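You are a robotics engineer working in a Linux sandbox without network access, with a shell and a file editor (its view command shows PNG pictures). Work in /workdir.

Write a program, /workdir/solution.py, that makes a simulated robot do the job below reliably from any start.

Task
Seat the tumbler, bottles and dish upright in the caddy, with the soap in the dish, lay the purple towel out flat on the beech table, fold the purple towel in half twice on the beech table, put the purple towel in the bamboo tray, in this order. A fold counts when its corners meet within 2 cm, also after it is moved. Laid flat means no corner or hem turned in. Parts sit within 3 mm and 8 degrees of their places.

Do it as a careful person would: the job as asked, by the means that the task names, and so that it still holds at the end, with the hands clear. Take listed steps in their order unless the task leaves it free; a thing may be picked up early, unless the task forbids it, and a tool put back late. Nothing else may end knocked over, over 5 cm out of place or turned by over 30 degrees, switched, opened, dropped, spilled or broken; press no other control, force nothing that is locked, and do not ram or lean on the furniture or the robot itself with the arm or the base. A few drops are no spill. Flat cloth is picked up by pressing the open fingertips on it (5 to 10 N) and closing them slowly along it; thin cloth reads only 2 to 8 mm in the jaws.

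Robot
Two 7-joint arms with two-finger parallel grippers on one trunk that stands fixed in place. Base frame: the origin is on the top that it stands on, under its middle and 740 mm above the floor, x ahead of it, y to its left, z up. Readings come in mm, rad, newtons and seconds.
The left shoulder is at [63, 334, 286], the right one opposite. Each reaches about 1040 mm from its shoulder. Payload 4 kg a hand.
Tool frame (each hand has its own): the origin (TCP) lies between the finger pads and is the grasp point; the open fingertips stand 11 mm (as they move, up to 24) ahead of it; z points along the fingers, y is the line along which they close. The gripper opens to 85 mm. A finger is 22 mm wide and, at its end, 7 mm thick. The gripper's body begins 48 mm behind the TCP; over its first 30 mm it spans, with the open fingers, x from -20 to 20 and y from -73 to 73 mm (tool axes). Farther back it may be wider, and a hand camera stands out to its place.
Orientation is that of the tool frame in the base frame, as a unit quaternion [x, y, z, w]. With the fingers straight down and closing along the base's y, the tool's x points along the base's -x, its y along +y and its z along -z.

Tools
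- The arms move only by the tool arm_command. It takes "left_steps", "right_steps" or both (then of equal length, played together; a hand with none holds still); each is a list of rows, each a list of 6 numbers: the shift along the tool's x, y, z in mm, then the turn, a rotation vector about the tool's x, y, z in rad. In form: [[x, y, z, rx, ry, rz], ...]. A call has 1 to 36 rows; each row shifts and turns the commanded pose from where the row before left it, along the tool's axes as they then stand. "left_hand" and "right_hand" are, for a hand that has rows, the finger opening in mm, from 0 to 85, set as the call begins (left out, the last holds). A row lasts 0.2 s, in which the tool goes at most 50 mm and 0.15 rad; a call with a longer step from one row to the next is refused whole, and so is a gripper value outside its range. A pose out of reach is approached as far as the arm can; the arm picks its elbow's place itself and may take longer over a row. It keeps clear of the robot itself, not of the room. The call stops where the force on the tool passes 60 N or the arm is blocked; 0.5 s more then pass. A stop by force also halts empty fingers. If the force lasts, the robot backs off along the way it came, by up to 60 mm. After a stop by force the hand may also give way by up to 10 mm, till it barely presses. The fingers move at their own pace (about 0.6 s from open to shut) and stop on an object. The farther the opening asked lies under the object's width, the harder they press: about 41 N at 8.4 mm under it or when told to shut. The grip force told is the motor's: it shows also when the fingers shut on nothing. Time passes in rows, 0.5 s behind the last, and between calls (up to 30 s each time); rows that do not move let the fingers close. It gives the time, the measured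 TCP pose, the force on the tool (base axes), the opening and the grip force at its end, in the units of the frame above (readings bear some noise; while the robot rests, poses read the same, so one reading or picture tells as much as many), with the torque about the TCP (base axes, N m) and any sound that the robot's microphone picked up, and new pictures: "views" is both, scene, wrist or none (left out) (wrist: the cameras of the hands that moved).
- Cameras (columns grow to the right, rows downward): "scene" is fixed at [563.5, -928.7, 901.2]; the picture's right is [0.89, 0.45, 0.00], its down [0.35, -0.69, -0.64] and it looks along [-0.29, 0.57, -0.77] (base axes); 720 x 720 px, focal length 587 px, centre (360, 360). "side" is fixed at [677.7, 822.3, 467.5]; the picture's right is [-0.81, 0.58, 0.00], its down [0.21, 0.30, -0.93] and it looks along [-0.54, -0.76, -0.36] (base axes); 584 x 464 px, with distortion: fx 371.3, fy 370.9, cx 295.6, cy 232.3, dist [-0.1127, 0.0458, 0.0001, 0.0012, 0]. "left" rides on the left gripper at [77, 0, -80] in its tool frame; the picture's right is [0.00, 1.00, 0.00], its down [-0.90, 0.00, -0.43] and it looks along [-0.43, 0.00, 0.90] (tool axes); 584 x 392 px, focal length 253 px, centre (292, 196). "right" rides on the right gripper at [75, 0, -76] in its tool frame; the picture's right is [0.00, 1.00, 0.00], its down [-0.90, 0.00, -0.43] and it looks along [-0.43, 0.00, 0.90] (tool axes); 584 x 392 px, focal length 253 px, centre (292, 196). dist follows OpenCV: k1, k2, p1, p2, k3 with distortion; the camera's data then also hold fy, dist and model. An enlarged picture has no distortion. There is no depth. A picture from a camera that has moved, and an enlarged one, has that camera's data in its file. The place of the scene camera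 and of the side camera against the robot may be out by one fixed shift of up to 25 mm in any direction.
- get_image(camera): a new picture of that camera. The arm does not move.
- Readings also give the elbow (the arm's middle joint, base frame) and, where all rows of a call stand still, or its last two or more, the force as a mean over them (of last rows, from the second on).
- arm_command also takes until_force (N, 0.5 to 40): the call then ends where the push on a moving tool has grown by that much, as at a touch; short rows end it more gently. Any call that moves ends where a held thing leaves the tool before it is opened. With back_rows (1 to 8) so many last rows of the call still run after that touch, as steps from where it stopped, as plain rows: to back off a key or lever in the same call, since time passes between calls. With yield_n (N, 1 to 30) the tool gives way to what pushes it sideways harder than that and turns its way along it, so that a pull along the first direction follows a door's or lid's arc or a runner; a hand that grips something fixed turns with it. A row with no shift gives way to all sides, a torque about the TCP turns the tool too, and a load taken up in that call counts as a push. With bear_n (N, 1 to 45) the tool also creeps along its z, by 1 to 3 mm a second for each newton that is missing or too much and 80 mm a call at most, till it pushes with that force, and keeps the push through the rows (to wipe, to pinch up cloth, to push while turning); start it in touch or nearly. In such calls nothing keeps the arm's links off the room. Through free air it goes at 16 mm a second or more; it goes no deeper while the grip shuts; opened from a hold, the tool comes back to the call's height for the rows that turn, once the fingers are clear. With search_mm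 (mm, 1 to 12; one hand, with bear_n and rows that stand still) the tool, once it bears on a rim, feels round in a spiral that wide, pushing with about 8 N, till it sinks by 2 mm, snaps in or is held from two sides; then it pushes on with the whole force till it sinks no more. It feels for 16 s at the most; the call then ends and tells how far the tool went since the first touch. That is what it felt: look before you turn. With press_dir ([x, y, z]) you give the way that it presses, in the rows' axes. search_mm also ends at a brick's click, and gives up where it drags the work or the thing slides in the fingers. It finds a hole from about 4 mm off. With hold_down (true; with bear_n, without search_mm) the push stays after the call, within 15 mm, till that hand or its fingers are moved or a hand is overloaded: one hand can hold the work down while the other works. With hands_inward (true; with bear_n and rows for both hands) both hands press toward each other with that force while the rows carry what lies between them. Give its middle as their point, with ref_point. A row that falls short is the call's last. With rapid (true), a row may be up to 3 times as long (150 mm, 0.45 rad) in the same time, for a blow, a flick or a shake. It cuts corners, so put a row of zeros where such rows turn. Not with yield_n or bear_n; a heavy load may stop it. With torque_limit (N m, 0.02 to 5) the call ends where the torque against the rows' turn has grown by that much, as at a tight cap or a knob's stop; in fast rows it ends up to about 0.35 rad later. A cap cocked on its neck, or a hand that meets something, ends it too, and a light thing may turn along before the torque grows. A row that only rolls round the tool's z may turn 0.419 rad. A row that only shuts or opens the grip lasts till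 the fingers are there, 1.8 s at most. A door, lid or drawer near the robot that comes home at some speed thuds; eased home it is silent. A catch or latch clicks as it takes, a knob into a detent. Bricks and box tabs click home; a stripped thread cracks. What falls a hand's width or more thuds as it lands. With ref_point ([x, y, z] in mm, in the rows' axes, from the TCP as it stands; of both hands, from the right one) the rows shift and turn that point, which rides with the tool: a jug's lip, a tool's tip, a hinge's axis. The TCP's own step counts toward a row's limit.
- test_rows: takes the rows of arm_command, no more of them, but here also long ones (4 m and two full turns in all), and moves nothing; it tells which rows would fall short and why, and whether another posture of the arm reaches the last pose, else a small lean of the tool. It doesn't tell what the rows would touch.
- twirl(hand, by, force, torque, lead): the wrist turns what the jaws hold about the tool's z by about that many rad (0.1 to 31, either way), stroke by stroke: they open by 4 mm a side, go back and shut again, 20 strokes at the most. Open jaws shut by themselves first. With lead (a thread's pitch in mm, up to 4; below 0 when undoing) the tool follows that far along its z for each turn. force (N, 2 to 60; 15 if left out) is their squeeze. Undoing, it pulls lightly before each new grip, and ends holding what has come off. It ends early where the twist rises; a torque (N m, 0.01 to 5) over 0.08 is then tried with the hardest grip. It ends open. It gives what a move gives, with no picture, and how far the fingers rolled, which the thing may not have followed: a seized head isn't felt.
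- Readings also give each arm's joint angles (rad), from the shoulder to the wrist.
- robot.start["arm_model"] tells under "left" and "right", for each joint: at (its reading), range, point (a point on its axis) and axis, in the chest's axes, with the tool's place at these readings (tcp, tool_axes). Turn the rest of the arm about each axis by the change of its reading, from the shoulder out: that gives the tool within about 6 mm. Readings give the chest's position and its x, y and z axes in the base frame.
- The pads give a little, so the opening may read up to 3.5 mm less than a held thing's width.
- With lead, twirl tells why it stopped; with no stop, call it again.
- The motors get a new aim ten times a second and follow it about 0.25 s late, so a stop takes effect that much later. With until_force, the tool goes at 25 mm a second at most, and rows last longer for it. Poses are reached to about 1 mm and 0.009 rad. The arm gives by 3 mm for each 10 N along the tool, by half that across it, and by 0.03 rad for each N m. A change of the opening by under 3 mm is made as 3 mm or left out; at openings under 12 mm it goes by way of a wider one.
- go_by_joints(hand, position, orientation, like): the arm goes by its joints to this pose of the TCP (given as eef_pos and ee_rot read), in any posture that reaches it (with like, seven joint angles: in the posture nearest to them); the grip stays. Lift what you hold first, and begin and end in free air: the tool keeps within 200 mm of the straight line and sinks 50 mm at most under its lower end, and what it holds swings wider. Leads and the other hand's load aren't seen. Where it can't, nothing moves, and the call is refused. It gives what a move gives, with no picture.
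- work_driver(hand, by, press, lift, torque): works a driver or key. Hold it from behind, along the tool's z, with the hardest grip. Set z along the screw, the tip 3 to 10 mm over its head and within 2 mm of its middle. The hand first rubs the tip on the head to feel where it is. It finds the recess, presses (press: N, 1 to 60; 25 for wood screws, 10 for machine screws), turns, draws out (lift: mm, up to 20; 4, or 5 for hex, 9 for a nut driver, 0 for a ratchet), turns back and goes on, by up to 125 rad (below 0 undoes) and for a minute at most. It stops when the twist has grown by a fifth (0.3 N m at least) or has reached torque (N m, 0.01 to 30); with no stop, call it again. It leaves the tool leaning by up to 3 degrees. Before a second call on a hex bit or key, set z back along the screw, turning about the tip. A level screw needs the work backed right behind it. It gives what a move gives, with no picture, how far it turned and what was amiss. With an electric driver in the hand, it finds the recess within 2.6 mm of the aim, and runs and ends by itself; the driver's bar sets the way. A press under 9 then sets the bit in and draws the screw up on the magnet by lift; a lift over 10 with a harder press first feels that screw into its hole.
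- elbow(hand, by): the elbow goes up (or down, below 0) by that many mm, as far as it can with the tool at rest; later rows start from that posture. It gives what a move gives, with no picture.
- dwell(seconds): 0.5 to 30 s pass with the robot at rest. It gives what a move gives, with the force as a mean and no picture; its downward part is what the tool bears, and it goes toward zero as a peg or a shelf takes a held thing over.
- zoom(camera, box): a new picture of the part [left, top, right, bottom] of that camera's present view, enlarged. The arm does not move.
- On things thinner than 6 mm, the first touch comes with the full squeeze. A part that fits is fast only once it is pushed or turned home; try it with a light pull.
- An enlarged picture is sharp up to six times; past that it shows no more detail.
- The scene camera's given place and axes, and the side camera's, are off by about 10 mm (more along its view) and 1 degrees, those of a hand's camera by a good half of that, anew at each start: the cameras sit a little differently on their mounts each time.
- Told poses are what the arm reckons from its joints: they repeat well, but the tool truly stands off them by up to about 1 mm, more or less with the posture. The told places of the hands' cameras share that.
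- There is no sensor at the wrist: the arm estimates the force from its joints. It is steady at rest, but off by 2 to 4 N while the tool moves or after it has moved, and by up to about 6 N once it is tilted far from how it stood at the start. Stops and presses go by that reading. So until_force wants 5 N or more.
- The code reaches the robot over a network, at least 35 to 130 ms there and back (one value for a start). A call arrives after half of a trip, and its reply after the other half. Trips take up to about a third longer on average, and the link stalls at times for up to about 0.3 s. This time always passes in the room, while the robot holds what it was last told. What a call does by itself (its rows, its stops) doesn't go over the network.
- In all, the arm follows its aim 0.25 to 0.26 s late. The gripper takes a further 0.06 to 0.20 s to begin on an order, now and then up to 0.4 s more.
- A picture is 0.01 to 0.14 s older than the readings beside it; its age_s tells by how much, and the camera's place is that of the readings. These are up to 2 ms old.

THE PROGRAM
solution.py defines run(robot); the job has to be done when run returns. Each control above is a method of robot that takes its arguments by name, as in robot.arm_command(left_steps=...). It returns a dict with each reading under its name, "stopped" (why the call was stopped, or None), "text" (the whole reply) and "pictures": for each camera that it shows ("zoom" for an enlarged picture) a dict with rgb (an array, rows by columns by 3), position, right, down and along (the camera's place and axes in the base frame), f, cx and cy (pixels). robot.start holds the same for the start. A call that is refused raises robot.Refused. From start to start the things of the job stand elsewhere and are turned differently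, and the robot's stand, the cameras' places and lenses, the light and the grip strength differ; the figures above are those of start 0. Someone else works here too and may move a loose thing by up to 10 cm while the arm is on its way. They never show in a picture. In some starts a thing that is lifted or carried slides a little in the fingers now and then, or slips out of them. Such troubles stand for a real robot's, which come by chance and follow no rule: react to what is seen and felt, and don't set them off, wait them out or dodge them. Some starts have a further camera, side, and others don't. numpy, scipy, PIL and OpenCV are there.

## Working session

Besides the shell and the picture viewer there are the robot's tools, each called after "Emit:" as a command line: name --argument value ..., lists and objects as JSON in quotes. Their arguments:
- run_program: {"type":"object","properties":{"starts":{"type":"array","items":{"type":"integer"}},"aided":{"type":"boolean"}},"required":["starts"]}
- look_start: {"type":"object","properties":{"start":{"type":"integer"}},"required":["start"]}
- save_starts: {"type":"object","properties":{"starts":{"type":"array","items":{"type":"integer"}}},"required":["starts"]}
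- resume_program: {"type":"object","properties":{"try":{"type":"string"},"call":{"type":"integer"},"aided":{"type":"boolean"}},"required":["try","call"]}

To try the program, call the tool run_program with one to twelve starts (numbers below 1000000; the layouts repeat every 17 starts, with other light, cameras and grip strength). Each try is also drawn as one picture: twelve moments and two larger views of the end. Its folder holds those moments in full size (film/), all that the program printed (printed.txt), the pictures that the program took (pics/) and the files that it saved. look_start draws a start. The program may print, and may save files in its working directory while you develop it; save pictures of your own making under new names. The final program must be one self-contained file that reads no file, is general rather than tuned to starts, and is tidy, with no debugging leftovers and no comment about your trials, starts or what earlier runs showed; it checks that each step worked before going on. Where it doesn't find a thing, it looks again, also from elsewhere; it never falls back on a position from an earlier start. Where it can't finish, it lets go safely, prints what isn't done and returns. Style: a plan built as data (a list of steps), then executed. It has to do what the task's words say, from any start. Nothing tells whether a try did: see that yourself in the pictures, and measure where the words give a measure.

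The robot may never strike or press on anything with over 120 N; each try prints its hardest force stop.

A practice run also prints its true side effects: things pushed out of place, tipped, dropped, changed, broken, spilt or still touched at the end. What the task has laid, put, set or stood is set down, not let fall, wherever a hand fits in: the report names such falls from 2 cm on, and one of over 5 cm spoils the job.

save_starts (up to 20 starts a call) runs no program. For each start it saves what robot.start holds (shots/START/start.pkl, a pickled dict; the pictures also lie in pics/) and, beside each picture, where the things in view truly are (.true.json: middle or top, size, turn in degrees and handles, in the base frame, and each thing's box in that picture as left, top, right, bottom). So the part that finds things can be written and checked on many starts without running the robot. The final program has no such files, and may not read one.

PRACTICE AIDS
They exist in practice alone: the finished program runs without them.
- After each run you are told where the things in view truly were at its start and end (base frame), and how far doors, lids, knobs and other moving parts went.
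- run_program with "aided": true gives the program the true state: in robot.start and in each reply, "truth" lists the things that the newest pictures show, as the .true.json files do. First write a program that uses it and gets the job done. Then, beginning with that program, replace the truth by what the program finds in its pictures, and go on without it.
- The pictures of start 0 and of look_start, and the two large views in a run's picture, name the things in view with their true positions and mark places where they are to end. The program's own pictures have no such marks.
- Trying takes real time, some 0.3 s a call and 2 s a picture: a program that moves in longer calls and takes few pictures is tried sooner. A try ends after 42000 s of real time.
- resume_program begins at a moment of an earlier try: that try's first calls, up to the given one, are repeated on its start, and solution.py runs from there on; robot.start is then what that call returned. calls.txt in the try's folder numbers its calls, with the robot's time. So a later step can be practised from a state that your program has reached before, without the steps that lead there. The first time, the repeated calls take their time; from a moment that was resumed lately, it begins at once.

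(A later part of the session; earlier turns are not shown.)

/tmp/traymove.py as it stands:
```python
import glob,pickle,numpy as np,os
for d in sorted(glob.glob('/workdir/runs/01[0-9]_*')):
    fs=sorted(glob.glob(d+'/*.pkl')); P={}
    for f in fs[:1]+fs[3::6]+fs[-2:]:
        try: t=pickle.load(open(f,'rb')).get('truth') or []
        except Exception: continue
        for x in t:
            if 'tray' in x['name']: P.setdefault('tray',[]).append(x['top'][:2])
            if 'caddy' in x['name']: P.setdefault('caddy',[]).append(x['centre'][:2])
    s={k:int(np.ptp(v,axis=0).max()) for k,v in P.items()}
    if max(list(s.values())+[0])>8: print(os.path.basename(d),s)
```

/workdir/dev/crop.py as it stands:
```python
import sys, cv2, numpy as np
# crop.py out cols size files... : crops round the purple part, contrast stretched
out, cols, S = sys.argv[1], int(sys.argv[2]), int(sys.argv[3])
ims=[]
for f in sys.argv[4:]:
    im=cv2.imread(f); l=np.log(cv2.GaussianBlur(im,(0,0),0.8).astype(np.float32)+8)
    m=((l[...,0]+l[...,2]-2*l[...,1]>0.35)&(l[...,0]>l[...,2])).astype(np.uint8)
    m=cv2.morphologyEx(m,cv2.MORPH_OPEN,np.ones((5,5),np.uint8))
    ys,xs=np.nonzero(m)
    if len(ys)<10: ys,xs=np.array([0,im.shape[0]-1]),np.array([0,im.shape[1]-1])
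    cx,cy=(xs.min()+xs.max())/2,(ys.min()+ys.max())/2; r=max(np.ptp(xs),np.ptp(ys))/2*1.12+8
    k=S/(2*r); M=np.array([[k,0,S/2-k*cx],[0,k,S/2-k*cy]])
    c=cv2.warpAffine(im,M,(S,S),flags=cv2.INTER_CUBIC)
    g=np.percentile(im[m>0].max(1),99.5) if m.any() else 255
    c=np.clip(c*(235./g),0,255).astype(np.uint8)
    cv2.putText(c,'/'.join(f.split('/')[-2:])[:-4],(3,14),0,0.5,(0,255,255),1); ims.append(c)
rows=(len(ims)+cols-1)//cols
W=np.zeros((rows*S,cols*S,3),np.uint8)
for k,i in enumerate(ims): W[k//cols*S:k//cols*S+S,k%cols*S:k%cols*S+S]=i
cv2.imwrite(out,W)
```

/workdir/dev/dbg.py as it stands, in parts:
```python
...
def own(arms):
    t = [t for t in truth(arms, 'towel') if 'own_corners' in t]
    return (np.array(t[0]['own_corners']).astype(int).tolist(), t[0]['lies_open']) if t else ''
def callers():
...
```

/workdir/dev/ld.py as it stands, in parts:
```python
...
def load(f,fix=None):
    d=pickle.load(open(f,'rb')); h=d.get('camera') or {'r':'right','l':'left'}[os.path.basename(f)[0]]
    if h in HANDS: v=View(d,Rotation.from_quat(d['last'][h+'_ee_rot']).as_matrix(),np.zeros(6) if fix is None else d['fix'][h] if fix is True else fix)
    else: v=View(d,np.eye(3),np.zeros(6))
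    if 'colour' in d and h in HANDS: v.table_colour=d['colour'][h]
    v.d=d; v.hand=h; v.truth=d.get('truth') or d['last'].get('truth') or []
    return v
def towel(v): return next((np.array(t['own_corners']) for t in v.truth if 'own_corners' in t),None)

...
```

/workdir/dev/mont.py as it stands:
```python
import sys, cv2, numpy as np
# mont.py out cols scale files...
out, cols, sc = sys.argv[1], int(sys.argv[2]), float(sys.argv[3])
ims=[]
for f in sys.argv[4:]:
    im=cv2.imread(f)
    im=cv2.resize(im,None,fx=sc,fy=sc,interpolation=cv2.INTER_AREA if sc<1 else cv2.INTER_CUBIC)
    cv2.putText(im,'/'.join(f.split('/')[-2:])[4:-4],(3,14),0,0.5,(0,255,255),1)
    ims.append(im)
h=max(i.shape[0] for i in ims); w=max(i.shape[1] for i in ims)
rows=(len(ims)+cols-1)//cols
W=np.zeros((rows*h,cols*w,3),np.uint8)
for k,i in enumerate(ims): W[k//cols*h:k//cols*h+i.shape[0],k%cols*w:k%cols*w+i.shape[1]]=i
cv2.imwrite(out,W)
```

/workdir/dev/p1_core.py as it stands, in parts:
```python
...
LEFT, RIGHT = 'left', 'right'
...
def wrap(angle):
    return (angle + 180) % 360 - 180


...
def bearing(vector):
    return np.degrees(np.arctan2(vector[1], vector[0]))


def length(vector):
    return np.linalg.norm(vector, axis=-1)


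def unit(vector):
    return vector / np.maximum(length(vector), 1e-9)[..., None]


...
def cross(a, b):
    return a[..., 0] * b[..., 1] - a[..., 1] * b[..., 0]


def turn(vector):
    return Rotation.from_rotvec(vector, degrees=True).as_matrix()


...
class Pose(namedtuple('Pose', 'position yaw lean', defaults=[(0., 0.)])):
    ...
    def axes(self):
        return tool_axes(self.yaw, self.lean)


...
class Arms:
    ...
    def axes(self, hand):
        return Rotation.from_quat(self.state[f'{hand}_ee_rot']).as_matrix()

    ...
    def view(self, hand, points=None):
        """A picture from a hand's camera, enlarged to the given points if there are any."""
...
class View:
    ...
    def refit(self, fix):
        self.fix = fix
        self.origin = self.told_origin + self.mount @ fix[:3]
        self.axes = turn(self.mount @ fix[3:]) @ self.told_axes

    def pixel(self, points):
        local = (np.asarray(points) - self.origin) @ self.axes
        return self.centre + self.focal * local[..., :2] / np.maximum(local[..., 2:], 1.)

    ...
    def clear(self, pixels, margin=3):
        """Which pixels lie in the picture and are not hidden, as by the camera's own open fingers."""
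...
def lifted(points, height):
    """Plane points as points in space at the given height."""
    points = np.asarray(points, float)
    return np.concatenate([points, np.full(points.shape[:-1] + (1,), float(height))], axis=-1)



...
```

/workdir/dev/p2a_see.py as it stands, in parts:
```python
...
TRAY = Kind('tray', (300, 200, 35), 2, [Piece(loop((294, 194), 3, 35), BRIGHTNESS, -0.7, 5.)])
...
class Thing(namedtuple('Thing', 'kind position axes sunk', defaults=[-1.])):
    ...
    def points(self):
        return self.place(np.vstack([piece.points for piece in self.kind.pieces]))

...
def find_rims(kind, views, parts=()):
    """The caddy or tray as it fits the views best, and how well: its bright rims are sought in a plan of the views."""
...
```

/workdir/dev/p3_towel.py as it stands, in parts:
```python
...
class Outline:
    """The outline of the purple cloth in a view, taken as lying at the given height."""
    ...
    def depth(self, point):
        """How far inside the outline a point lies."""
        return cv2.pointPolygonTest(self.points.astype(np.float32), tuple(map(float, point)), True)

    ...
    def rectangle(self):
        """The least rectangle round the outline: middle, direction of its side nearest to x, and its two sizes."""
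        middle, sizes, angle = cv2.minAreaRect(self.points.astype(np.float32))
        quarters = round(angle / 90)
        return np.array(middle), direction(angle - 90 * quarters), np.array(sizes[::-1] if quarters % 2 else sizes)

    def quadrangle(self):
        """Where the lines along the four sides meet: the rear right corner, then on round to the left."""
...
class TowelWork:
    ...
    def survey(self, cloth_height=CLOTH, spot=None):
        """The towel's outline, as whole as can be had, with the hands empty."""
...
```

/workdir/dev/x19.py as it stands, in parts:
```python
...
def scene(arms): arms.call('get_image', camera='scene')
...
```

```bash
cd /workdir; sed -i "s/x\['top'\]\[:2\]/x.get('top',x.get('centre'))[:2]/" /tmp/traymove.py; python3 /tmp/traymove.py; ls runs | tr '\n' ' ' | cut -c1-1500; python3 - <<'E'
import json,glob
for k in range(17):
    T=json.load(open(glob.glob(f'/workdir/shots/{k}/pics/*scene.true.json')[0]))['things']
    t=[x for x in T if 'tray' in x['name']][0]; c=[x for x in T if 'caddy' in x['name']][0]
    print(k,t['top'],t['yaw'],'| caddy',c['centre'][:2],c['yaw'])
print([x['name'] for x in T]); print(t)
E
```

```text
011_start4 {'caddy': 0, 'tray': 20}
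015_start1 {'caddy': 12, 'tray': 0}
015_start2 {'caddy': 14, 'tray': 0}
015_start9 {'caddy': 9, 'tray': 0}
019_start4 {'caddy': 0, 'tray': 41}
002_start0 003_start0 004_start0 004_start1 004_start10 004_start11 004_start2 004_start3 004_start4 004_start5 004_start6 004_start7 004_start8 004_start9 005_start0 005_start1 005_start2 005_start3 005_start5 005_start6 006_start0 006_start1 006_start2 006_start3 006_start5 006_start6 007_start0 007_start1 007_start2 007_start3 007_start5 007_start6 008_start0 008_start1 008_start2 008_start3 008_start4 008_start5 009_start0 009_start1 009_start2 009_start3 009_start4 009_start5 010_start0 010_start1 010_start2 010_start3 010_start4 010_start5 011_start0 011_start1 011_start2 011_start3 011_start4 011_start5 012_start0 012_start1 012_start2 012_start3 012_start4 012_start5 013_start0 013_start10 014_start0 014_start1 014_start10 014_start11 014_start3 014_start4 015_start1 015_start12 015_start15 015_start2 015_start3 015_start9 016_start3 017_start3 018_start10 018_start11 018_start6 018_start7 018_start8 018_start9 019_start12 019_start13 019_start14 019_start15 019_start16 019_start4 
0 [390.0, 270.0, 6.0] 80.0 | caddy [273.0, -367.0] -72.0
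1 [395.0, 253.0, 6.0] 91.0 | caddy [273.0, -390.0] -100.0
2 [380.0, 256.0, 6.0] 88.0 | caddy [384.0, -378.0] 85.0
3 [399.0, 254.0, 6.0] 91.0 | caddy [319.0, -377.0] 66.0
4 [400.0, 165.0, 6.0] 92.0 | caddy [351.0, -465.0] 88.0
5 [402.0, 273.0, 6.0] 94.0 | caddy [277.0, -403.0] 101.0
6 [388.0, 266.0, 6.0] 96.0 | caddy [411.0, -389.0] 91.0
7 [400.0, 259.0, 6.0] 89.0 | caddy [370.0, -411.0] 90.0
8 [407.0, 202.0, 6.0] 88.0 | caddy [265.0, -462.0] 90.0
9 [378.0, 284.0, 6.0] 87.0 | caddy [427.0, -397.0] 95.0
10 [385.0, 258.0, 6.0] 89.0 | caddy [282.0, -350.0] -89.0
11 [378.0, 291.0, 6.0] 93.0 | caddy [311.0, -357.0] -113.0
12 [383.0, 265.0, 6.0] 91.0 | caddy [350.0, -380.0] 87.0
13 [375.0, 288.0, 6.0] 91.0 | caddy [379.0, -420.0] 92.0
14 [383.0, 262.0, 6.0] 96.0 | caddy [290.0, -367.0] -85.0
15 [393.0, 283.0, 6.0] 79.0 | caddy [369.0, -411.0] 86.0
16 [371.0, 255.0, 6.0] 92.0 | caddy [352.0, -383.0] -81.0
['bamboo caddy', 'teal tumbler', 'travel bottle', 'travel bottle', 'travel bottle', 'china soap dish', 'pink guest soap', 'purple towel', 'beech table', 'towel tray', 'grey parts board', 'bamboo tray']
{'name': 'towel tray', 'top': [371.0, 255.0, 6.0], 'size': [188.0, 288.0], 'yaw': 92.0}
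```

```bash
cd /workdir; cat > /tmp/trayf.py <<'E'
exec(open('/workdir/dev/ld.py').read())
import time
for d in sorted(glob.glob('/workdir/runs/01[89]_*')+glob.glob('/workdir/runs/015_*')):
    fs=sorted(glob.glob(d+'/*.pkl'))
    last=pickle.load(open(fs[9],'rb'))
    vs=[load(f) for f in fs[:8]]; vs=[v for v in vs if v.hand==LEFT]
    for v in vs: v.refit(last['fix'][LEFT]); v.table_colour=last['colour'][LEFT]
    t=[x for v in vs for x in v.truth if x['name']=='towel tray'][0]
    t0=time.time(); tr,share=find_rims(TRAY,vs)
    print(os.path.basename(d),len(vs),round(share,2),tr.position-(*t['top'][:2],0),round(wrap(2*(bearing(tr.axes[:,1])-t['yaw']))/2,1),round(tr.tilt,1),round(time.time()-t0,1))
E
python3 /tmp/trayf.py
```

```text
015_start1 4 0.93 [ 1.4 -0.4 -2.1] -0.4 1.0 3.3
015_start12 4 0.94 [ 1.  -0.4 -2.9] -0.5 1.0 3.2
015_start15 4 0.97 [-0.2  0.3 -1.4] -0.5 1.0 3.3
015_start2 4 0.96 [ 0.4  1.4 -1. ] 0.2 1.2 3.0
015_start3 4 0.95 [ 1.2  0.1 -1.8] -0.2 1.0 3.3
015_start9 4 0.97 [ 1.2  1.1 -1.1] 0.1 1.6 3.1
018_start10 4 0.95 [ 0.1  0.9 -2. ] 0.4 1.1 3.3
018_start11 4 0.95 [-0.2 -1.5 -4. ] 0.3 1.0 3.3
018_start6 4 0.95 [ 1.9 -0.1 -1.1] -0.5 1.0 3.0
018_start7 4 0.95 [ 2.1 -0.4 -1.7] -0.4 1.1 3.0
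018_start8 4 0.94 [ 1.2  0.3 -0.7] -0.3 1.0 3.1
018_start9 4 0.97 [ 1.2  1.  -1.4] 0.1 1.5 3.2
019_start12 4 0.94 [ 1.3 -0.5 -3.2] -0.6 0.9 3.4
019_start13 4 0.9 [ 1.7  1.2 -1. ] 0.2 1.1 3.6
019_start14 4 0.95 [ 2.2 -0.5 -1.9] -0.1 1.1 3.3
019_start15 4 0.96 [-0.1  0.3 -1.8] -0.6 1.0 3.5
019_start16 4 0.94 [ 0.4  0.8 -0.6] 0.0 1.0 3.3
019_start4 4 0.98 [ 0.1 -1.1 -2.7] -0.0 0.3 3.5
```

```bash
cd /workdir; F=""; for d in 019_start12 019_start13 019_start15 018_start10; do F="$F $(ls runs/$d/*folds_survey*.png | tail -3 | tr '\n' ' ')"; done; echo $F; python3 dev/crop.py /tmp/a.png 4 340 $F
```

```text
runs/019_start12/087_folds_survey.png runs/019_start12/106_folds_survey.png runs/019_start12/119_folds_survey.png runs/019_start13/086_folds_survey.png runs/019_start13/105_folds_survey.png runs/019_start13/118_folds_survey.png runs/019_start15/087_folds_survey.png runs/019_start15/106_folds_survey.png runs/018_start10/140_folds_survey.png runs/018_start10/153_folds_survey.png runs/018_start10/168_folds_survey.png
```

View /tmp/a.png

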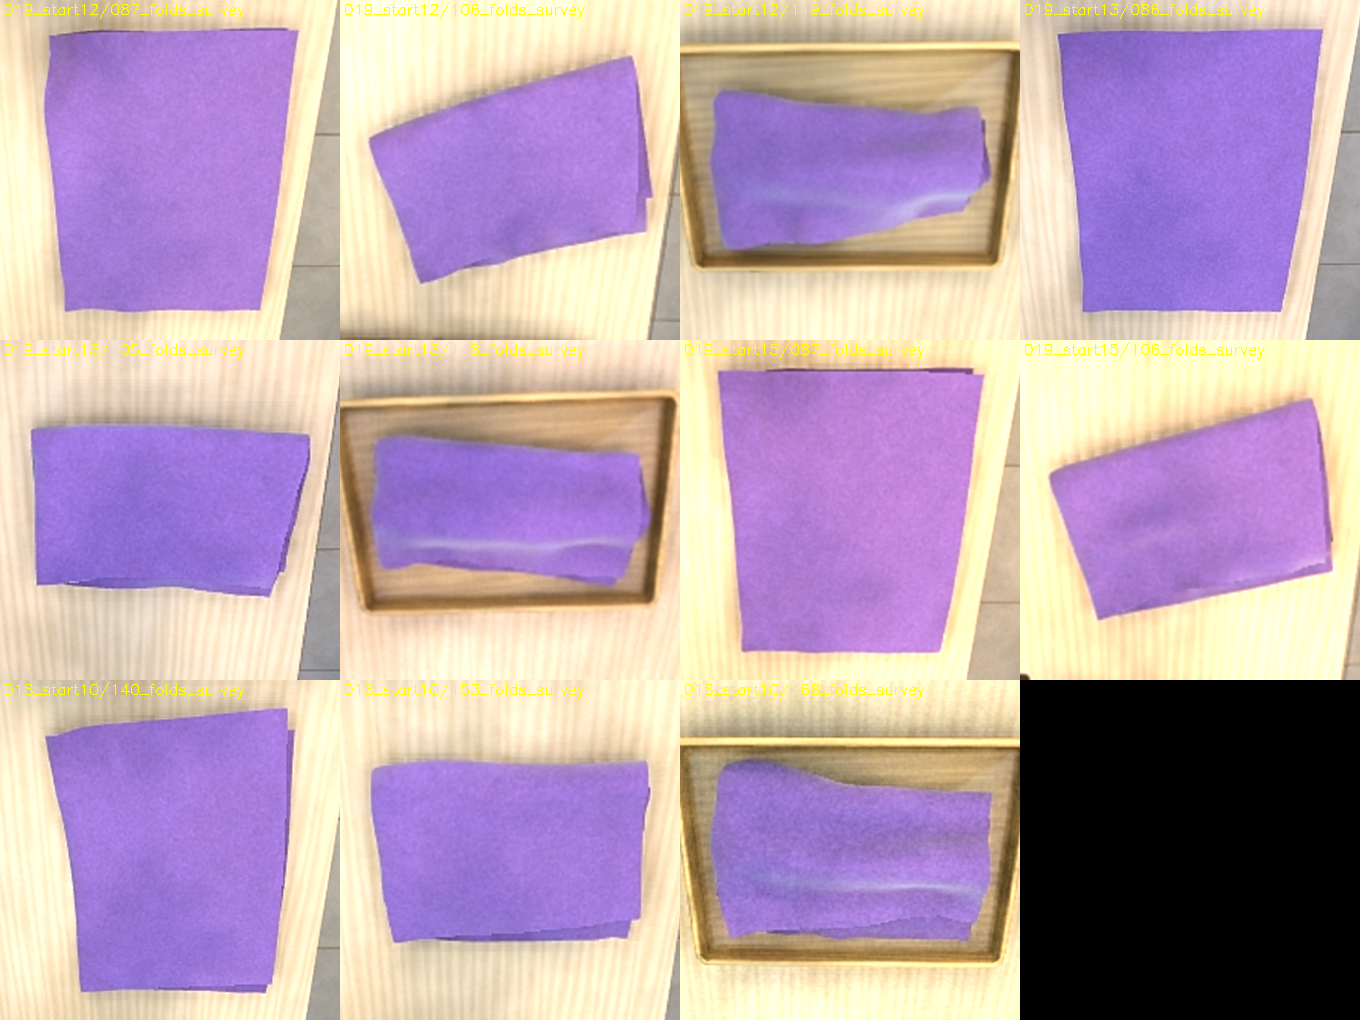

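```bash
cd /workdir; for s in 019_start12 019_start13 018_start10; do echo "== $s"; grep -A18 '^FOLD2' runs/$s/log.txt | grep -v PIC | grep -v -E 'park|elbow' | cut -c1-170 | sed 's/folds_//'; done; python3 dev/crop.py /tmp/a.png 4 340 $(ls runs/019_start12/*.png runs/019_start13/*.png| grep -E 'carry_side|put_in_side|_side' | awk -F/ '{n=substr($3,1,3)+0; if (n>=90) print}' | head -12); ls runs/019_start1[235]/*side.png | wc -l
```

```text
== 019_start12
FOLD2 (array([ 427.5, -147.1]), array([1. , 0.3]), array([247.6, 166.3])) ([[544, -194, 21], [561, -205, 3], [561, -166, 9], [556, -165, 3]], 0.29) {'10': 20, '20': 32, '
108_take_pinch t246 L[511, -124, 40]w80.4F1 R[343, -169, 40]w80.0F1 ([[544,-194,21],[561,-205,3],[561,-166,9],[556,-165,3]],0.29)  
109_take_pinch t247 L[510, -124, 30]w80.4F4 R[344, -169, 33]w80.0F2 ([[544,-193,16],[561,-205,3],[561,-165,8],[556,-165,2]],0.29)  
110_take_pinch t249 L[511, -126, 37]w18.8F17 R[347, -168, 36]w16.0F13 ([[538,-164,9],[555,-177,3],[554,-135,6],[548,-135,2]],0.19)  
111_put_in_take t255 L[468, 268, 114]w17.3F2 R[294, 262, 117]w15.2F3 ([[489,231,66],[497,245,37],[505,255,71],[499,262,65]],0.13)  
113_put_in t257 L[469, 267, 53]w16.7F12 R[299, 264, 51]w15.2F3 ([[492,227,17],[499,249,9],[505,251,14],[499,254,10]],0.16)  
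115_put_in t258 L[469, 267, 55]w16.7F7 R[299, 264, 49]w15.2F4 ([[491,227,17],[499,249,9],[505,251,14],[499,254,10]],0.16)  
116_put_in t260 L[468, 266, 46]w80.4F2 R[299, 264, 38]w80.4F2 ([[496,220,13],[499,244,9],[506,244,14],[498,250,9]],0.2)  
117_put_in_rise t262 L[469, 326, 260]w80.4F1 R[298, 204, 259]w80.4F2 ([[496,220,13],[499,244,9],[506,244,14],[498,249,9]],0.2)  
118_survey t266 L[383, 286, 370]w85.1F1 R[398, -426, 334]w80.4F1 ([[496,220,13],[499,244,9],[506,244,14],[498,249,9]],0.2)  
TRAY (array([388.3, 258.7]), array([1., 0.]), array([251.7, 146.2])) [383. 265.] ([[496, 220, 13], [499, 244, 9], [506, 244, 14], [498, 249, 9]], 0.2) {'10': 24, '20': 26
== 019_start13
FOLD2 (array([ 424.9, -117.5]), array([ 1. , -0.1]), array([252.6, 161.7])) ([[532, -196, 16], [535, -211, 5], [547, -181, 10], [539, -182, 3]], 0.28) {'10': 15, '20': 21
107_take_pinch t265 L[508, -124, 38]w80.3F2 R[341, -111, 40]w80.0F2 ([[533,-196,16],[535,-211,5],[547,-181,10],[539,-182,3]],0.28)  
108_take_pinch t266 L[508, -124, 29]w80.3F2 R[341, -110, 33]w80.3F3 ([[532,-197,20],[535,-213,9],[546,-181,10],[539,-182,2]],0.28)  
109_take_pinch t269 L[510, -126, 37]w20.9F14 R[345, -110, 36]w17.7F15 ([[534,-173,16],[538,-190,6],[548,-167,9],[543,-166,2]],0.2)  
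110_put_in_take t273 L[456, 292, 115]w17.1F4 R[288, 286, 116]w16.5F3 ([[488,254,72],[489,250,46],[497,264,62],[490,279,47]],0.14)  
112_put_in t276 L[460, 289, 52]w16.8F9 R[293, 288, 55]w16.5F10 ([[494,249,22],[491,229,15],[500,253,14],[493,253,9]],0.17)  
114_put_in t277 L[460, 289, 53]w16.8F6 R[292, 288, 55]w16.5F8 ([[494,249,22],[491,230,15],[500,254,14],[493,253,9]],0.17)  
115_put_in t279 L[462, 288, 44]w80.0F1 R[290, 287, 40]w80.3F2 ([[492,222,24],[485,208,14],[497,232,15],[490,234,9]],0.21)  
116_put_in_rise t281 L[461, 349, 260]w80.0F2 R[290, 226, 260]w80.3F1 ([[492,222,25],[485,208,13],[497,232,15],[490,234,9]],0.21)  
117_survey t286 L[375, 307, 370]w85.3F1 R[396, -438, 329]w80.3F1 ([[492,222,25],[485,208,13],[497,232,15],[490,234,9]],0.21)  
TRAY (array([380.8, 284.8]), array([ 1. , -0.1]), array([265.6, 128.8])) [375. 288.] ([[492, 222, 25], [485, 208, 13], [497, 232, 15], [490, 234, 9]], 0.21) {'10': 15, '2
== 018_start10
FOLD2 (array([406.1, -72. ]), array([1., 0.]), array([251.5, 167.9])) ([[521, -121, 3], [522, -144, 4], [525, -158, 6], [532, -132, 20]], 0.29) {'10': 23, '20': 37, '21':
154_close t334 R[463, -73, 199]w85.3F1 ([[521,-121,3],[522,-144,4],[525,-158,6],[532,-132,20]],0.29)  
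157_take_pinch t343 L[490, -72, 40]w80.8F1 R[322, -72, 39]w80.4F4 ([[521,-121,3],[522,-144,4],[525,-158,6],[532,-132,20]],0.29)  
158_take_pinch t344 L[490, -71, 32]w80.8F2 R[322, -72, 32]w80.4F3 ([[521,-121,3],[521,-144,5],[525,-157,7],[531,-132,19]],0.29)  
159_take_pinch t347 L[490, -74, 40]w18.1F15 R[324, -72, 38]w14.7F12 ([[521,-100,2],[519,-122,5],[524,-132,7],[521,-114,20]],0.2)  
160_put_in_take t350 L[467, 260, 114]w18.1F3 R[298, 260, 117]w12.8F5 ([[498,252,55],[496,230,46],[501,210,58],[500,225,75]],0.16)  
162_put_in t352 L[470, 256, 50]w17.6F6 R[302, 261, 52]w12.8F5 ([[501,234,8],[498,209,10],[504,197,14],[503,217,24]],0.19)  
164_put_in t354 L[470, 256, 50]w17.6F8 R[302, 261, 52]w12.8F5 ([[501,234,8],[498,209,10],[504,197,14],[503,217,24]],0.19)  
165_put_in t356 L[470, 256, 42]w80.4F2 R[301, 259, 39]w80.4F3 ([[499,215,9],[496,191,9],[502,177,11],[505,200,24]],0.25)  
166_put_in_rise t357 L[469, 315, 260]w80.4F1 R[301, 197, 260]w80.4F3 ([[499,215,9],[496,191,9],[502,177,11],[505,200,24]],0.25)  
167_survey t363 L[385, 277, 371]w85.3F2 R[402, -417, 333]w80.4F2 ([[499,215,9],[496,191,9],[502,177,11],[505,200,24]],0.25)  
TRAY (array([385.1, 261.4]), array([ 1., -0.]), array([254.3, 159.4])) [385. 258.] ([[499, 215, 9], [496, 191, 9], [502, 177, 11], [505, 200, 24]], 0.25) {'10': 24, '20':
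16
```

```bash
cd /workdir; ls runs/019_start1[235]/*side.png; python3 dev/crop.py /tmp/a.png 4 340 $(ls runs/019_start1[235]/*side.png | head -12)
```

```text
runs/019_start12/093_take_side.png
runs/019_start12/097_turn_over_side.png
runs/019_start12/099_LOOK_side.png
runs/019_start12/102_LOOK_side.png
runs/019_start12/112_take_side.png
runs/019_start12/114_put_in_side.png
runs/019_start13/092_take_side.png
runs/019_start13/096_turn_over_side.png
runs/019_start13/098_LOOK_side.png
runs/019_start13/101_LOOK_side.png
runs/019_start13/111_take_side.png
runs/019_start13/113_put_in_side.png
runs/019_start15/093_take_side.png
runs/019_start15/097_turn_over_side.png
runs/019_start15/099_LOOK_side.png
runs/019_start15/102_LOOK_side.png
```

View /tmp/a.png

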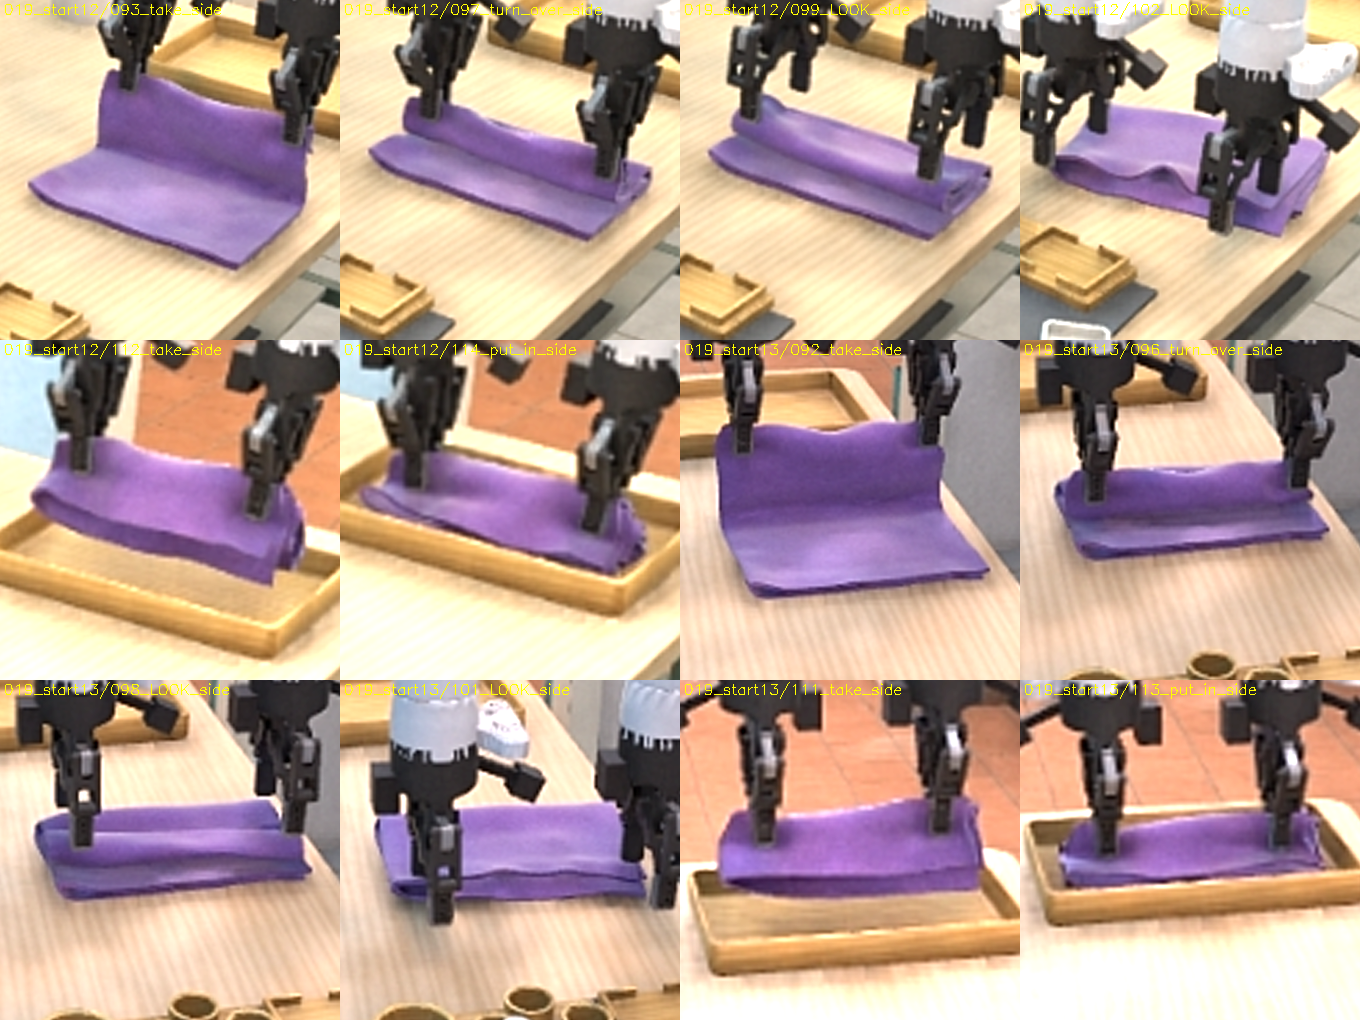

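```bash
cd /workdir; cat > /tmp/apex.py <<'E'
exec(open('/workdir/dev/ld.py').read())
def follow(points, outlines):
    middle = points.mean(axis=0)
    def moved(change, what=points):
        return middle + change[:2] + (what - middle) @ turn((0, 0, change[2]))[:2, :2].T
    def misses(change):
        return [o.depth(p) for o, use in zip(outlines, shown) for p in moved(change)[use]]
    shown = [o.view.clear(o.view.pixel(lifted(points + (0, 28), o.height)), 12) for o in outlines]
    r = least_squares(misses, (0, 28., 0.01), loss='cauchy', f_scale=3, diff_step=None, x_scale=(1,1,.5), jac=lambda c: np.column_stack([(np.array(misses(c+s))-misses(c-s))/2 for s in np.eye(3)]))
    return r.x, moved, [s.sum() for s in shown], np.mean(np.abs(r.fun) < 3)
F=[]
for d in ('019_start12','019_start13','019_start15','019_start4'):
    s=sorted(glob.glob(f'/workdir/runs/{d}/*folds_survey.pkl'))[0]; v0=load(s,True); o=Outline(v0,8); q=o.quadrangle()
    fs=sorted(glob.glob(f'/workdir/runs/{d}/*folds_turn_over.pkl'))[:2]; F+=fs; vs=[load(f,True) for f in fs]
    os_=[Outline(v,8) for v in vs]
    pts=o.points[np.abs(cross(unit(q[1]-q[0]),o.points-q[0]))<45][::3]
    c,m,n,sh=follow(pts,os_)
    t0,t1=towel(v0),towel(vs[0]); k=np.argsort(t0[:,1])[:2]
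    print(d,c,n,sh,'est shift',m(c,q[:2])-q[:2],'true front',(t1-t0)[k,:2].mean(0))
print(' '.join(F))
E
python3 /tmp/apex.py | tee /tmp/o.txt | head -20; python3 dev/mont.py /tmp/a.png 2 0.9 $(tail -1 /tmp/o.txt | sed 's/\.pkl/.png/g' | cut -d' ' -f3-6)
```

```text
019_start12 [-0.8 23.8  0.3] [np.int64(32), np.int64(17)] 0.8163265306122449 est shift [[-0.8 23. ]
 [-0.8 24.5]] true front [ 5. 27.]
019_start13 [10.3 27.8  2.9] [np.int64(32), np.int64(17)] 0.9795918367346939 est shift [[10.6 21.9]
 [10.6 34.3]] true front [14.  36.5]
019_start15 [ 3.  20.6  0.9] [np.int64(31), np.int64(17)] 0.875 est shift [[ 3.1 18.7]
 [ 3.1 22.6]] true front [ 8.  25.5]
numpy/_core/fromnumeric.py:3860: RuntimeWarning: Mean of empty slice.
  return _methods._mean(a, axis=axis, dtype=dtype,
numpy/_core/_methods.py:144: RuntimeWarning: invalid value encountered in scalar divide
  ret = ret.dtype.type(ret / rcount)
Traceback (most recent call last):
  File "/tmp/apex.py", line 18, in <module>
    t0,t1=towel(v0),towel(vs[0]); k=np.argsort(t0[:,1])[:2]
                          ~~^^^
IndexError: list index out of range
[ WARN:0@0.012] global loadsave.cpp:275 findDecoder imread_('3.1'): can't open/read file: check file path/integrity
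Traceback (most recent call last):
  File "/workdir/dev/mont.py", line 7, in <module>
    im=cv2.resize(im,None,fx=sc,fy=sc,interpolation=cv2.INTER_AREA if sc<1 else cv2.INTER_CUBIC)
cv2.error: OpenCV(4.12.0) /io/opencv/modules/imgproc/src/resize.cpp:4208: error: (-215:Assertion failed) !ssize.empty() in function 'resize'
```

View /tmp/a.png

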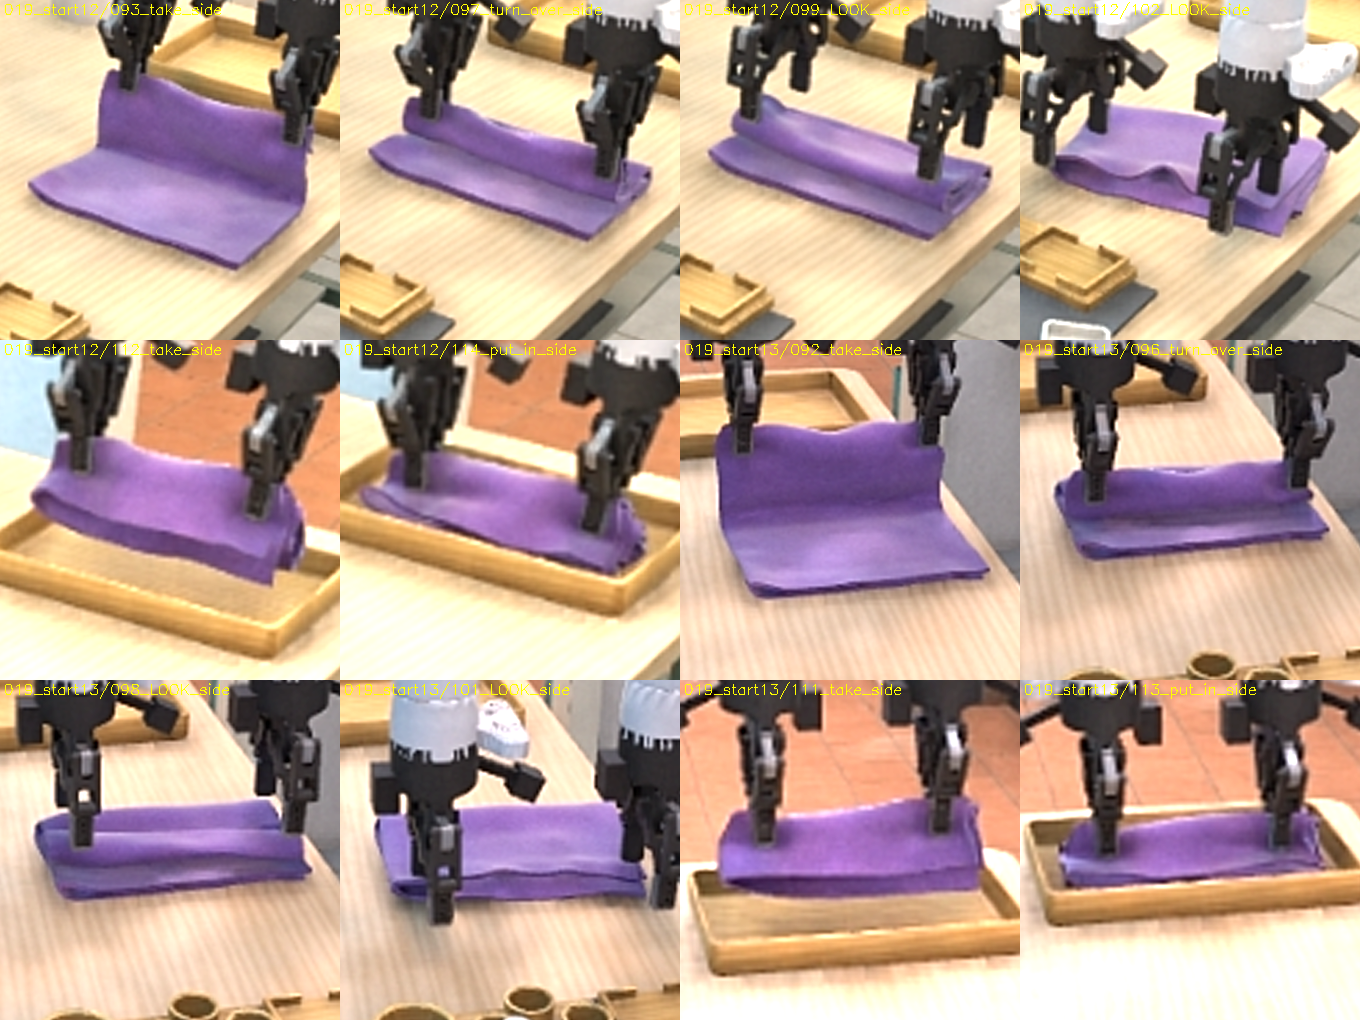

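```bash
cd /workdir; python3 dev/mont.py /tmp/a.png 2 0.8 runs/019_start1[35]/09[345]_folds_turn_over.png
```

```text
(no output)
```

View /tmp/a.png

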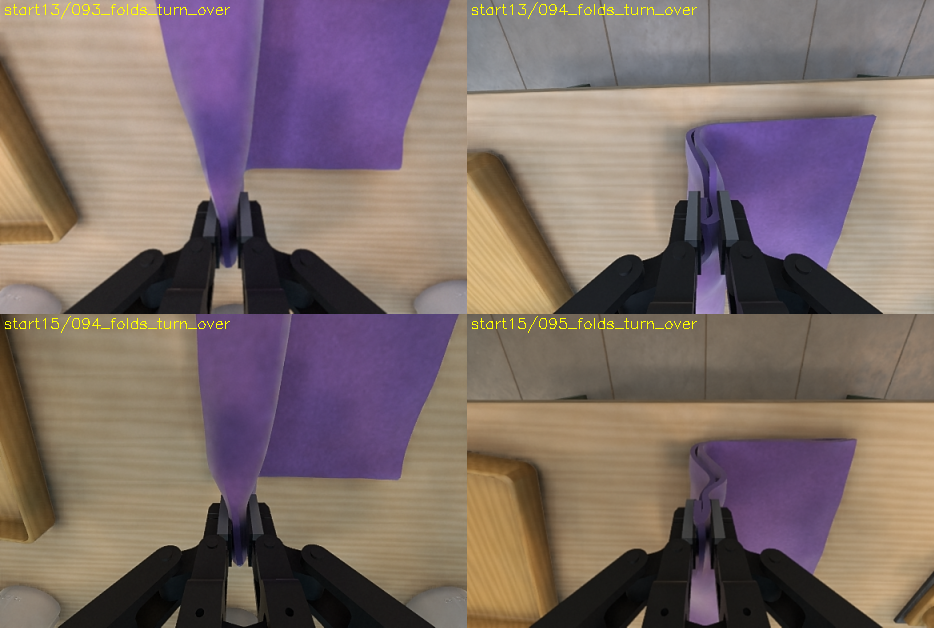

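```bash
cd /workdir; cat > /tmp/flatd.py <<'E'
exec(open('/workdir/dev/ld.py').read())
for f in sorted(glob.glob('/workdir/runs/01[2689]_*/*survey.pkl')+glob.glob('/workdir/runs/017_*/*survey.pkl')):
    try: v=load(f,True)
    except Exception: continue
    t=[x for x in v.truth if 'own_corners' in x]
    if not t or t[0]['lies_open']<0.93: continue
    o=Outline(v); m,w,s=o.rectangle(); q=o.quadrangle(); c=towel(v)
    ang=[np.degrees(np.arccos(unit(q[i-1]-q[i])@unit(q[(i+1)%4]-q[i]))) for i in range(4)]
    sides=length(np.roll(q,-1,0)-q); miss=[-o.depth(p) for p in q]
    tc=[length(c[:,:2]-p).min() for p in q]
    rough=max(min(abs(cross(unit(q[(i+1)%4]-q[i]),p-q[i])) for i in range(4)) for p in o.points)
    print(f[14:].replace('start','')[:10],t[0]['lies_open'],'mid',m.round(),'sd',sides.round(),'ang',np.round(ang),'miss',np.round(miss),'rough',round(rough),'true',np.round(tc),'z',c[:,2].min().round(),c[:,2].max().round(),int(o.area/1000),o.seen.all())
E
python3 /tmp/flatd.py | sed 's/\. / /g; s/\.\]/]/g; s/  */ /g'
```

```text
012_0/046_ 0.96 mid [309 -56] sd [470 292 471 266] ang [91 89 88 92] miss [2 5 5 9] rough 8 true [21 3 10 16] z 3.0 8.0 130 True
012_0/057_ 0.93 mid [377 -63] sd [444 285 437 287] ang [89 89 91 90] miss [ 4 -9 -0 5] rough 12 true [ 8 17 20 11] z 3.0 7.0 126 True
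012_0/064_ 1.0 mid [315 -62] sd [481 287 476 284] ang [87 91 88 93] miss [4 3 5 4] rough 4 true [12 1 8 15] z 3.0 8.0 136 True
012_1/082_ 0.97 mid [339 -66] sd [511 306 508 303] ang [90 89 90 90] miss [4 4 3 4] rough 3 true [12 13 11 12] z 3.0 4.0 154 True
012_1/094_ 0.93 mid [330 -67] sd [483 306 478 302] ang [89 90 90 91] miss [-2 4 3 -1] rough 10 true [15 12 9 8] z 3.0 7.0 146 True
012_1/107_ 0.97 mid [353 -60] sd [478 300 476 311] ang [90 90 91 89] miss [ 4 0 -1 2] rough 3 true [12 9 6 11] z -30.0 7.0 145 True
012_2/164_ 0.95 mid [311 -42] sd [477 293 489 282] ang [93 89 89 88] miss [3 4 8 5] rough 10 true [18 2 6 9] z 3.0 5.0 138 False
012_2/166_ 0.95 mid [294 -37] sd [402 299 431 276] ang [93 93 84 90] miss [ 3 -0 1 3] rough 11 true [21 70 51 7] z 3.0 5.0 119 False
012_2/168_ 0.95 mid [313 -44] sd [476 301 489 277] ang [93 89 88 90] miss [3 5 7 2] rough 10 true [17 2 2 7] z 3.0 5.0 139 True
012_3/046_ 0.97 mid [329 -49] sd [498 297 491 290] ang [91 88 91 90] miss [5 4 6 5] rough 7 true [ 5 17 18 3] z 3.0 3.0 144 False
012_3/048_ 0.97 mid [298 -51] sd [428 299 460 287] ang [91 95 84 90] miss [ 5 -0 -2 6] rough 7 true [17 70 33 13] z 3.0 3.0 129 False
012_3/050_ 0.97 mid [329 -50] sd [496 300 489 286] ang [91 88 91 90] miss [5 5 4 4] rough 6 true [ 4 17 16 6] z 3.0 3.0 144 True
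012_3/084_ 0.94 mid [295 -55] sd [468 297 464 302] ang [89 90 91 90] miss [3 1 3 2] rough 3 true [37 12 8 35] z 3.0 4.0 139 True
012_3/107_ 0.96 mid [359 -60] sd [467 292 468 303] ang [90 91 91 89] miss [ 5 -1 1 5] rough 4 true [10 7 6 4] z -30.0 3.0 139 True
012_5/107_ 0.97 mid [319 -48] sd [477 292 489 284] ang [92 91 88 89] miss [8 4 6 8] rough 7 true [7 1 7 1] z 3.0 7.0 138 False
012_5/109_ 0.97 mid [295 -47] sd [417 294 448 284] ang [91 95 84 90] miss [ 8 -0 -1 9] rough 7 true [13 66 44 6] z 3.0 7.0 124 False
012_5/111_ 0.97 mid [319 -49] sd [477 295 490 283] ang [92 91 88 90] miss [8 4 4 7] rough 7 true [8 0 4 1] z 3.0 7.0 139 True
018_10/124 0.97 mid [324 -32] sd [493 295 480 287] ang [90 88 91 91] miss [4 5 3 1] rough 4 true [6 3 4 5] z 3.0 4.0 141 False
018_10/126 0.97 mid [317 -31] sd [440 283 469 295] ang [87 99 83 91] miss [11 -0 -2 2] rough 12 true [ 8 52 10 5] z 3.0 4.0 132 False
018_10/128 0.97 mid [323 -33] sd [492 296 479 286] ang [90 88 91 91] miss [4 6 3 1] rough 4 true [6 2 4 4] z 3.0 4.0 141 True
018_11/178 0.96 mid [326 -27] sd [496 284 463 290] ang [84 89 91 95] miss [12 4 9 4] rough 11 true [12 2 14 15] z 3.0 5.0 136 False
018_11/180 0.96 mid [314 -24] sd [437 293 441 287] ang [83 97 82 97] miss [13 -1 -1 -0] rough 9 true [11 57 17 9] z 3.0 5.0 126 False
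018_11/182 0.96 mid [325 -27] sd [496 301 463 279] ang [84 89 88 99] miss [12 4 8 2] rough 13 true [12 2 6 4] z 3.0 5.0 138 True
018_6/058_ 0.98 mid [318 -31] sd [494 291 484 287] ang [90 88 91 91] miss [1 3 9 7] rough 10 true [4 2 9 6] z 3.0 6.0 141 False
018_6/060_ 0.98 mid [306 -29] sd [431 292 463 287] ang [89 97 82 91] miss [ 4 -2 -2 5] rough 5 true [ 2 60 20 4] z 3.0 6.0 129 False
018_6/062_ 0.98 mid [318 -31] sd [493 297 484 283] ang [90 88 90 92] miss [1 4 4 4] rough 3 true [3 3 4 3] z 3.0 6.0 141 True
018_6/083_ 0.93 mid [321 -64] sd [464 295 460 296] ang [90 90 90 90] miss [-5 3 2 -1] rough 5 true [43 2 2 47] z 3.0 21.0 136 True
018_6/100_ 1.0 mid [311 -62] sd [499 296 499 296] ang [91 89 91 89] miss [2 2 3 3] rough 3 true [2 2 4 3] z 3.0 9.0 147 True
018_7/058_ 0.94 mid [321 -35] sd [525 277 439 300] ang [ 86 76 108 90] miss [ 6 26 26 12] rough 22 true [ 7 25 88 13] z 3.0 3.0 136 False
018_7/060_ 0.94 mid [301 -35] sd [438 288 430 289] ang [87 92 89 93] miss [ 5 7 34 6] rough 24 true [ 6 62 99 5] z 3.0 3.0 124 False
018_7/062_ 0.94 mid [320 -35] sd [526 280 435 298] ang [ 86 75 109 90] miss [ 6 28 26 12] rough 23 true [ 7 27 88 11] z 3.0 3.0 136 True
018_7/087_ 0.93 mid [308 -60] sd [460 300 460 288] ang [91 90 89 91] miss [-3 5 4 -5] rough 10 true [22 3 1 19] z 3.0 34.0 135 True
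018_7/105_ 1.0 mid [311 -60] sd [500 297 499 296] ang [90 90 90 90] miss [4 3 3 1] rough 3 true [5 3 1 5] z 3.0 8.0 147 True
018_8/184_ 0.95 mid [323 -47] sd [470 283 501 292] ang [97 89 92 82] miss [-3 4 7 17] rough 13 true [ 9 4 18 18] z 3.0 37.0 138 True
018_9/068_ 0.99 mid [329 -25] sd [501 278 479 296] ang [88 88 94 90] miss [ 7 7 12 9] rough 13 true [ 7 2 21 10] z -1.0 4.0 139 False
018_9/070_ 0.99 mid [323 -23] sd [443 252 471 320] ang [ 78 111 79 93] miss [36 0 -1 3] rough 39 true [31 79 6 2] z -1.0 4.0 130 False
018_9/072_ 0.99 mid [328 -25] sd [500 296 478 286] ang [88 88 91 93] miss [7 8 3 3] rough 5 true [6 2 4 1] z -1.0 4.0 141 True
018_9/174_ 0.98 mid [323 -42] sd [489 294 487 287] ang [91 88 91 90] miss [1 4 3 4] rough 5 true [3 2 4 6] z 3.0 4.0 141 False
018_9/176_ 0.98 mid [312 -42] sd [430 283 466 293] ang [89 98 84 89] miss [ 7 0 -1 6] rough 12 true [ 3 57 20 6] z 3.0 4.0 129 False
018_9/178_ 0.98 mid [323 -42] sd [488 293 487 286] ang [91 88 91 89] miss [1 4 3 4] rough 5 true [3 3 3 6] z 3.0 4.0 141 True
019_12/059 0.99 mid [294 -69] sd [497 297 484 287] ang [86 92 87 96] miss [6 3 5 6] rough 4 true [6 3 3 4] z 3.0 6.0 142 True
019_12/077 1.0 mid [310 -62] sd [498 296 498 296] ang [91 89 91 89] miss [2 3 2 4] rough 3 true [1 3 1 4] z 3.0 7.0 147 True
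019_13/076 1.0 mid [312 -57] sd [500 297 497 296] ang [89 90 90 91] miss [2 3 2 4] rough 3 true [3 2 1 4] z 3.0 6.0 147 True
019_15/059 0.96 mid [301 -57] sd [490 295 487 287] ang [86 94 85 95] miss [ 3 21 9 4] rough 15 true [ 6 48 6 4] z 3.0 6.0 141 True
019_15/077 1.0 mid [316 -63] sd [500 295 498 296] ang [90 89 91 89] miss [1 6 2 2] rough 4 true [3 3 2 5] z 3.0 8.0 147 True
019_4/059_ 0.99 mid [306 -99] sd [503 298 483 289] ang [86 90 89 95] miss [6 7 8 1] rough 5 true [9 3 6 2] z 3.0 5.0 143 True
```

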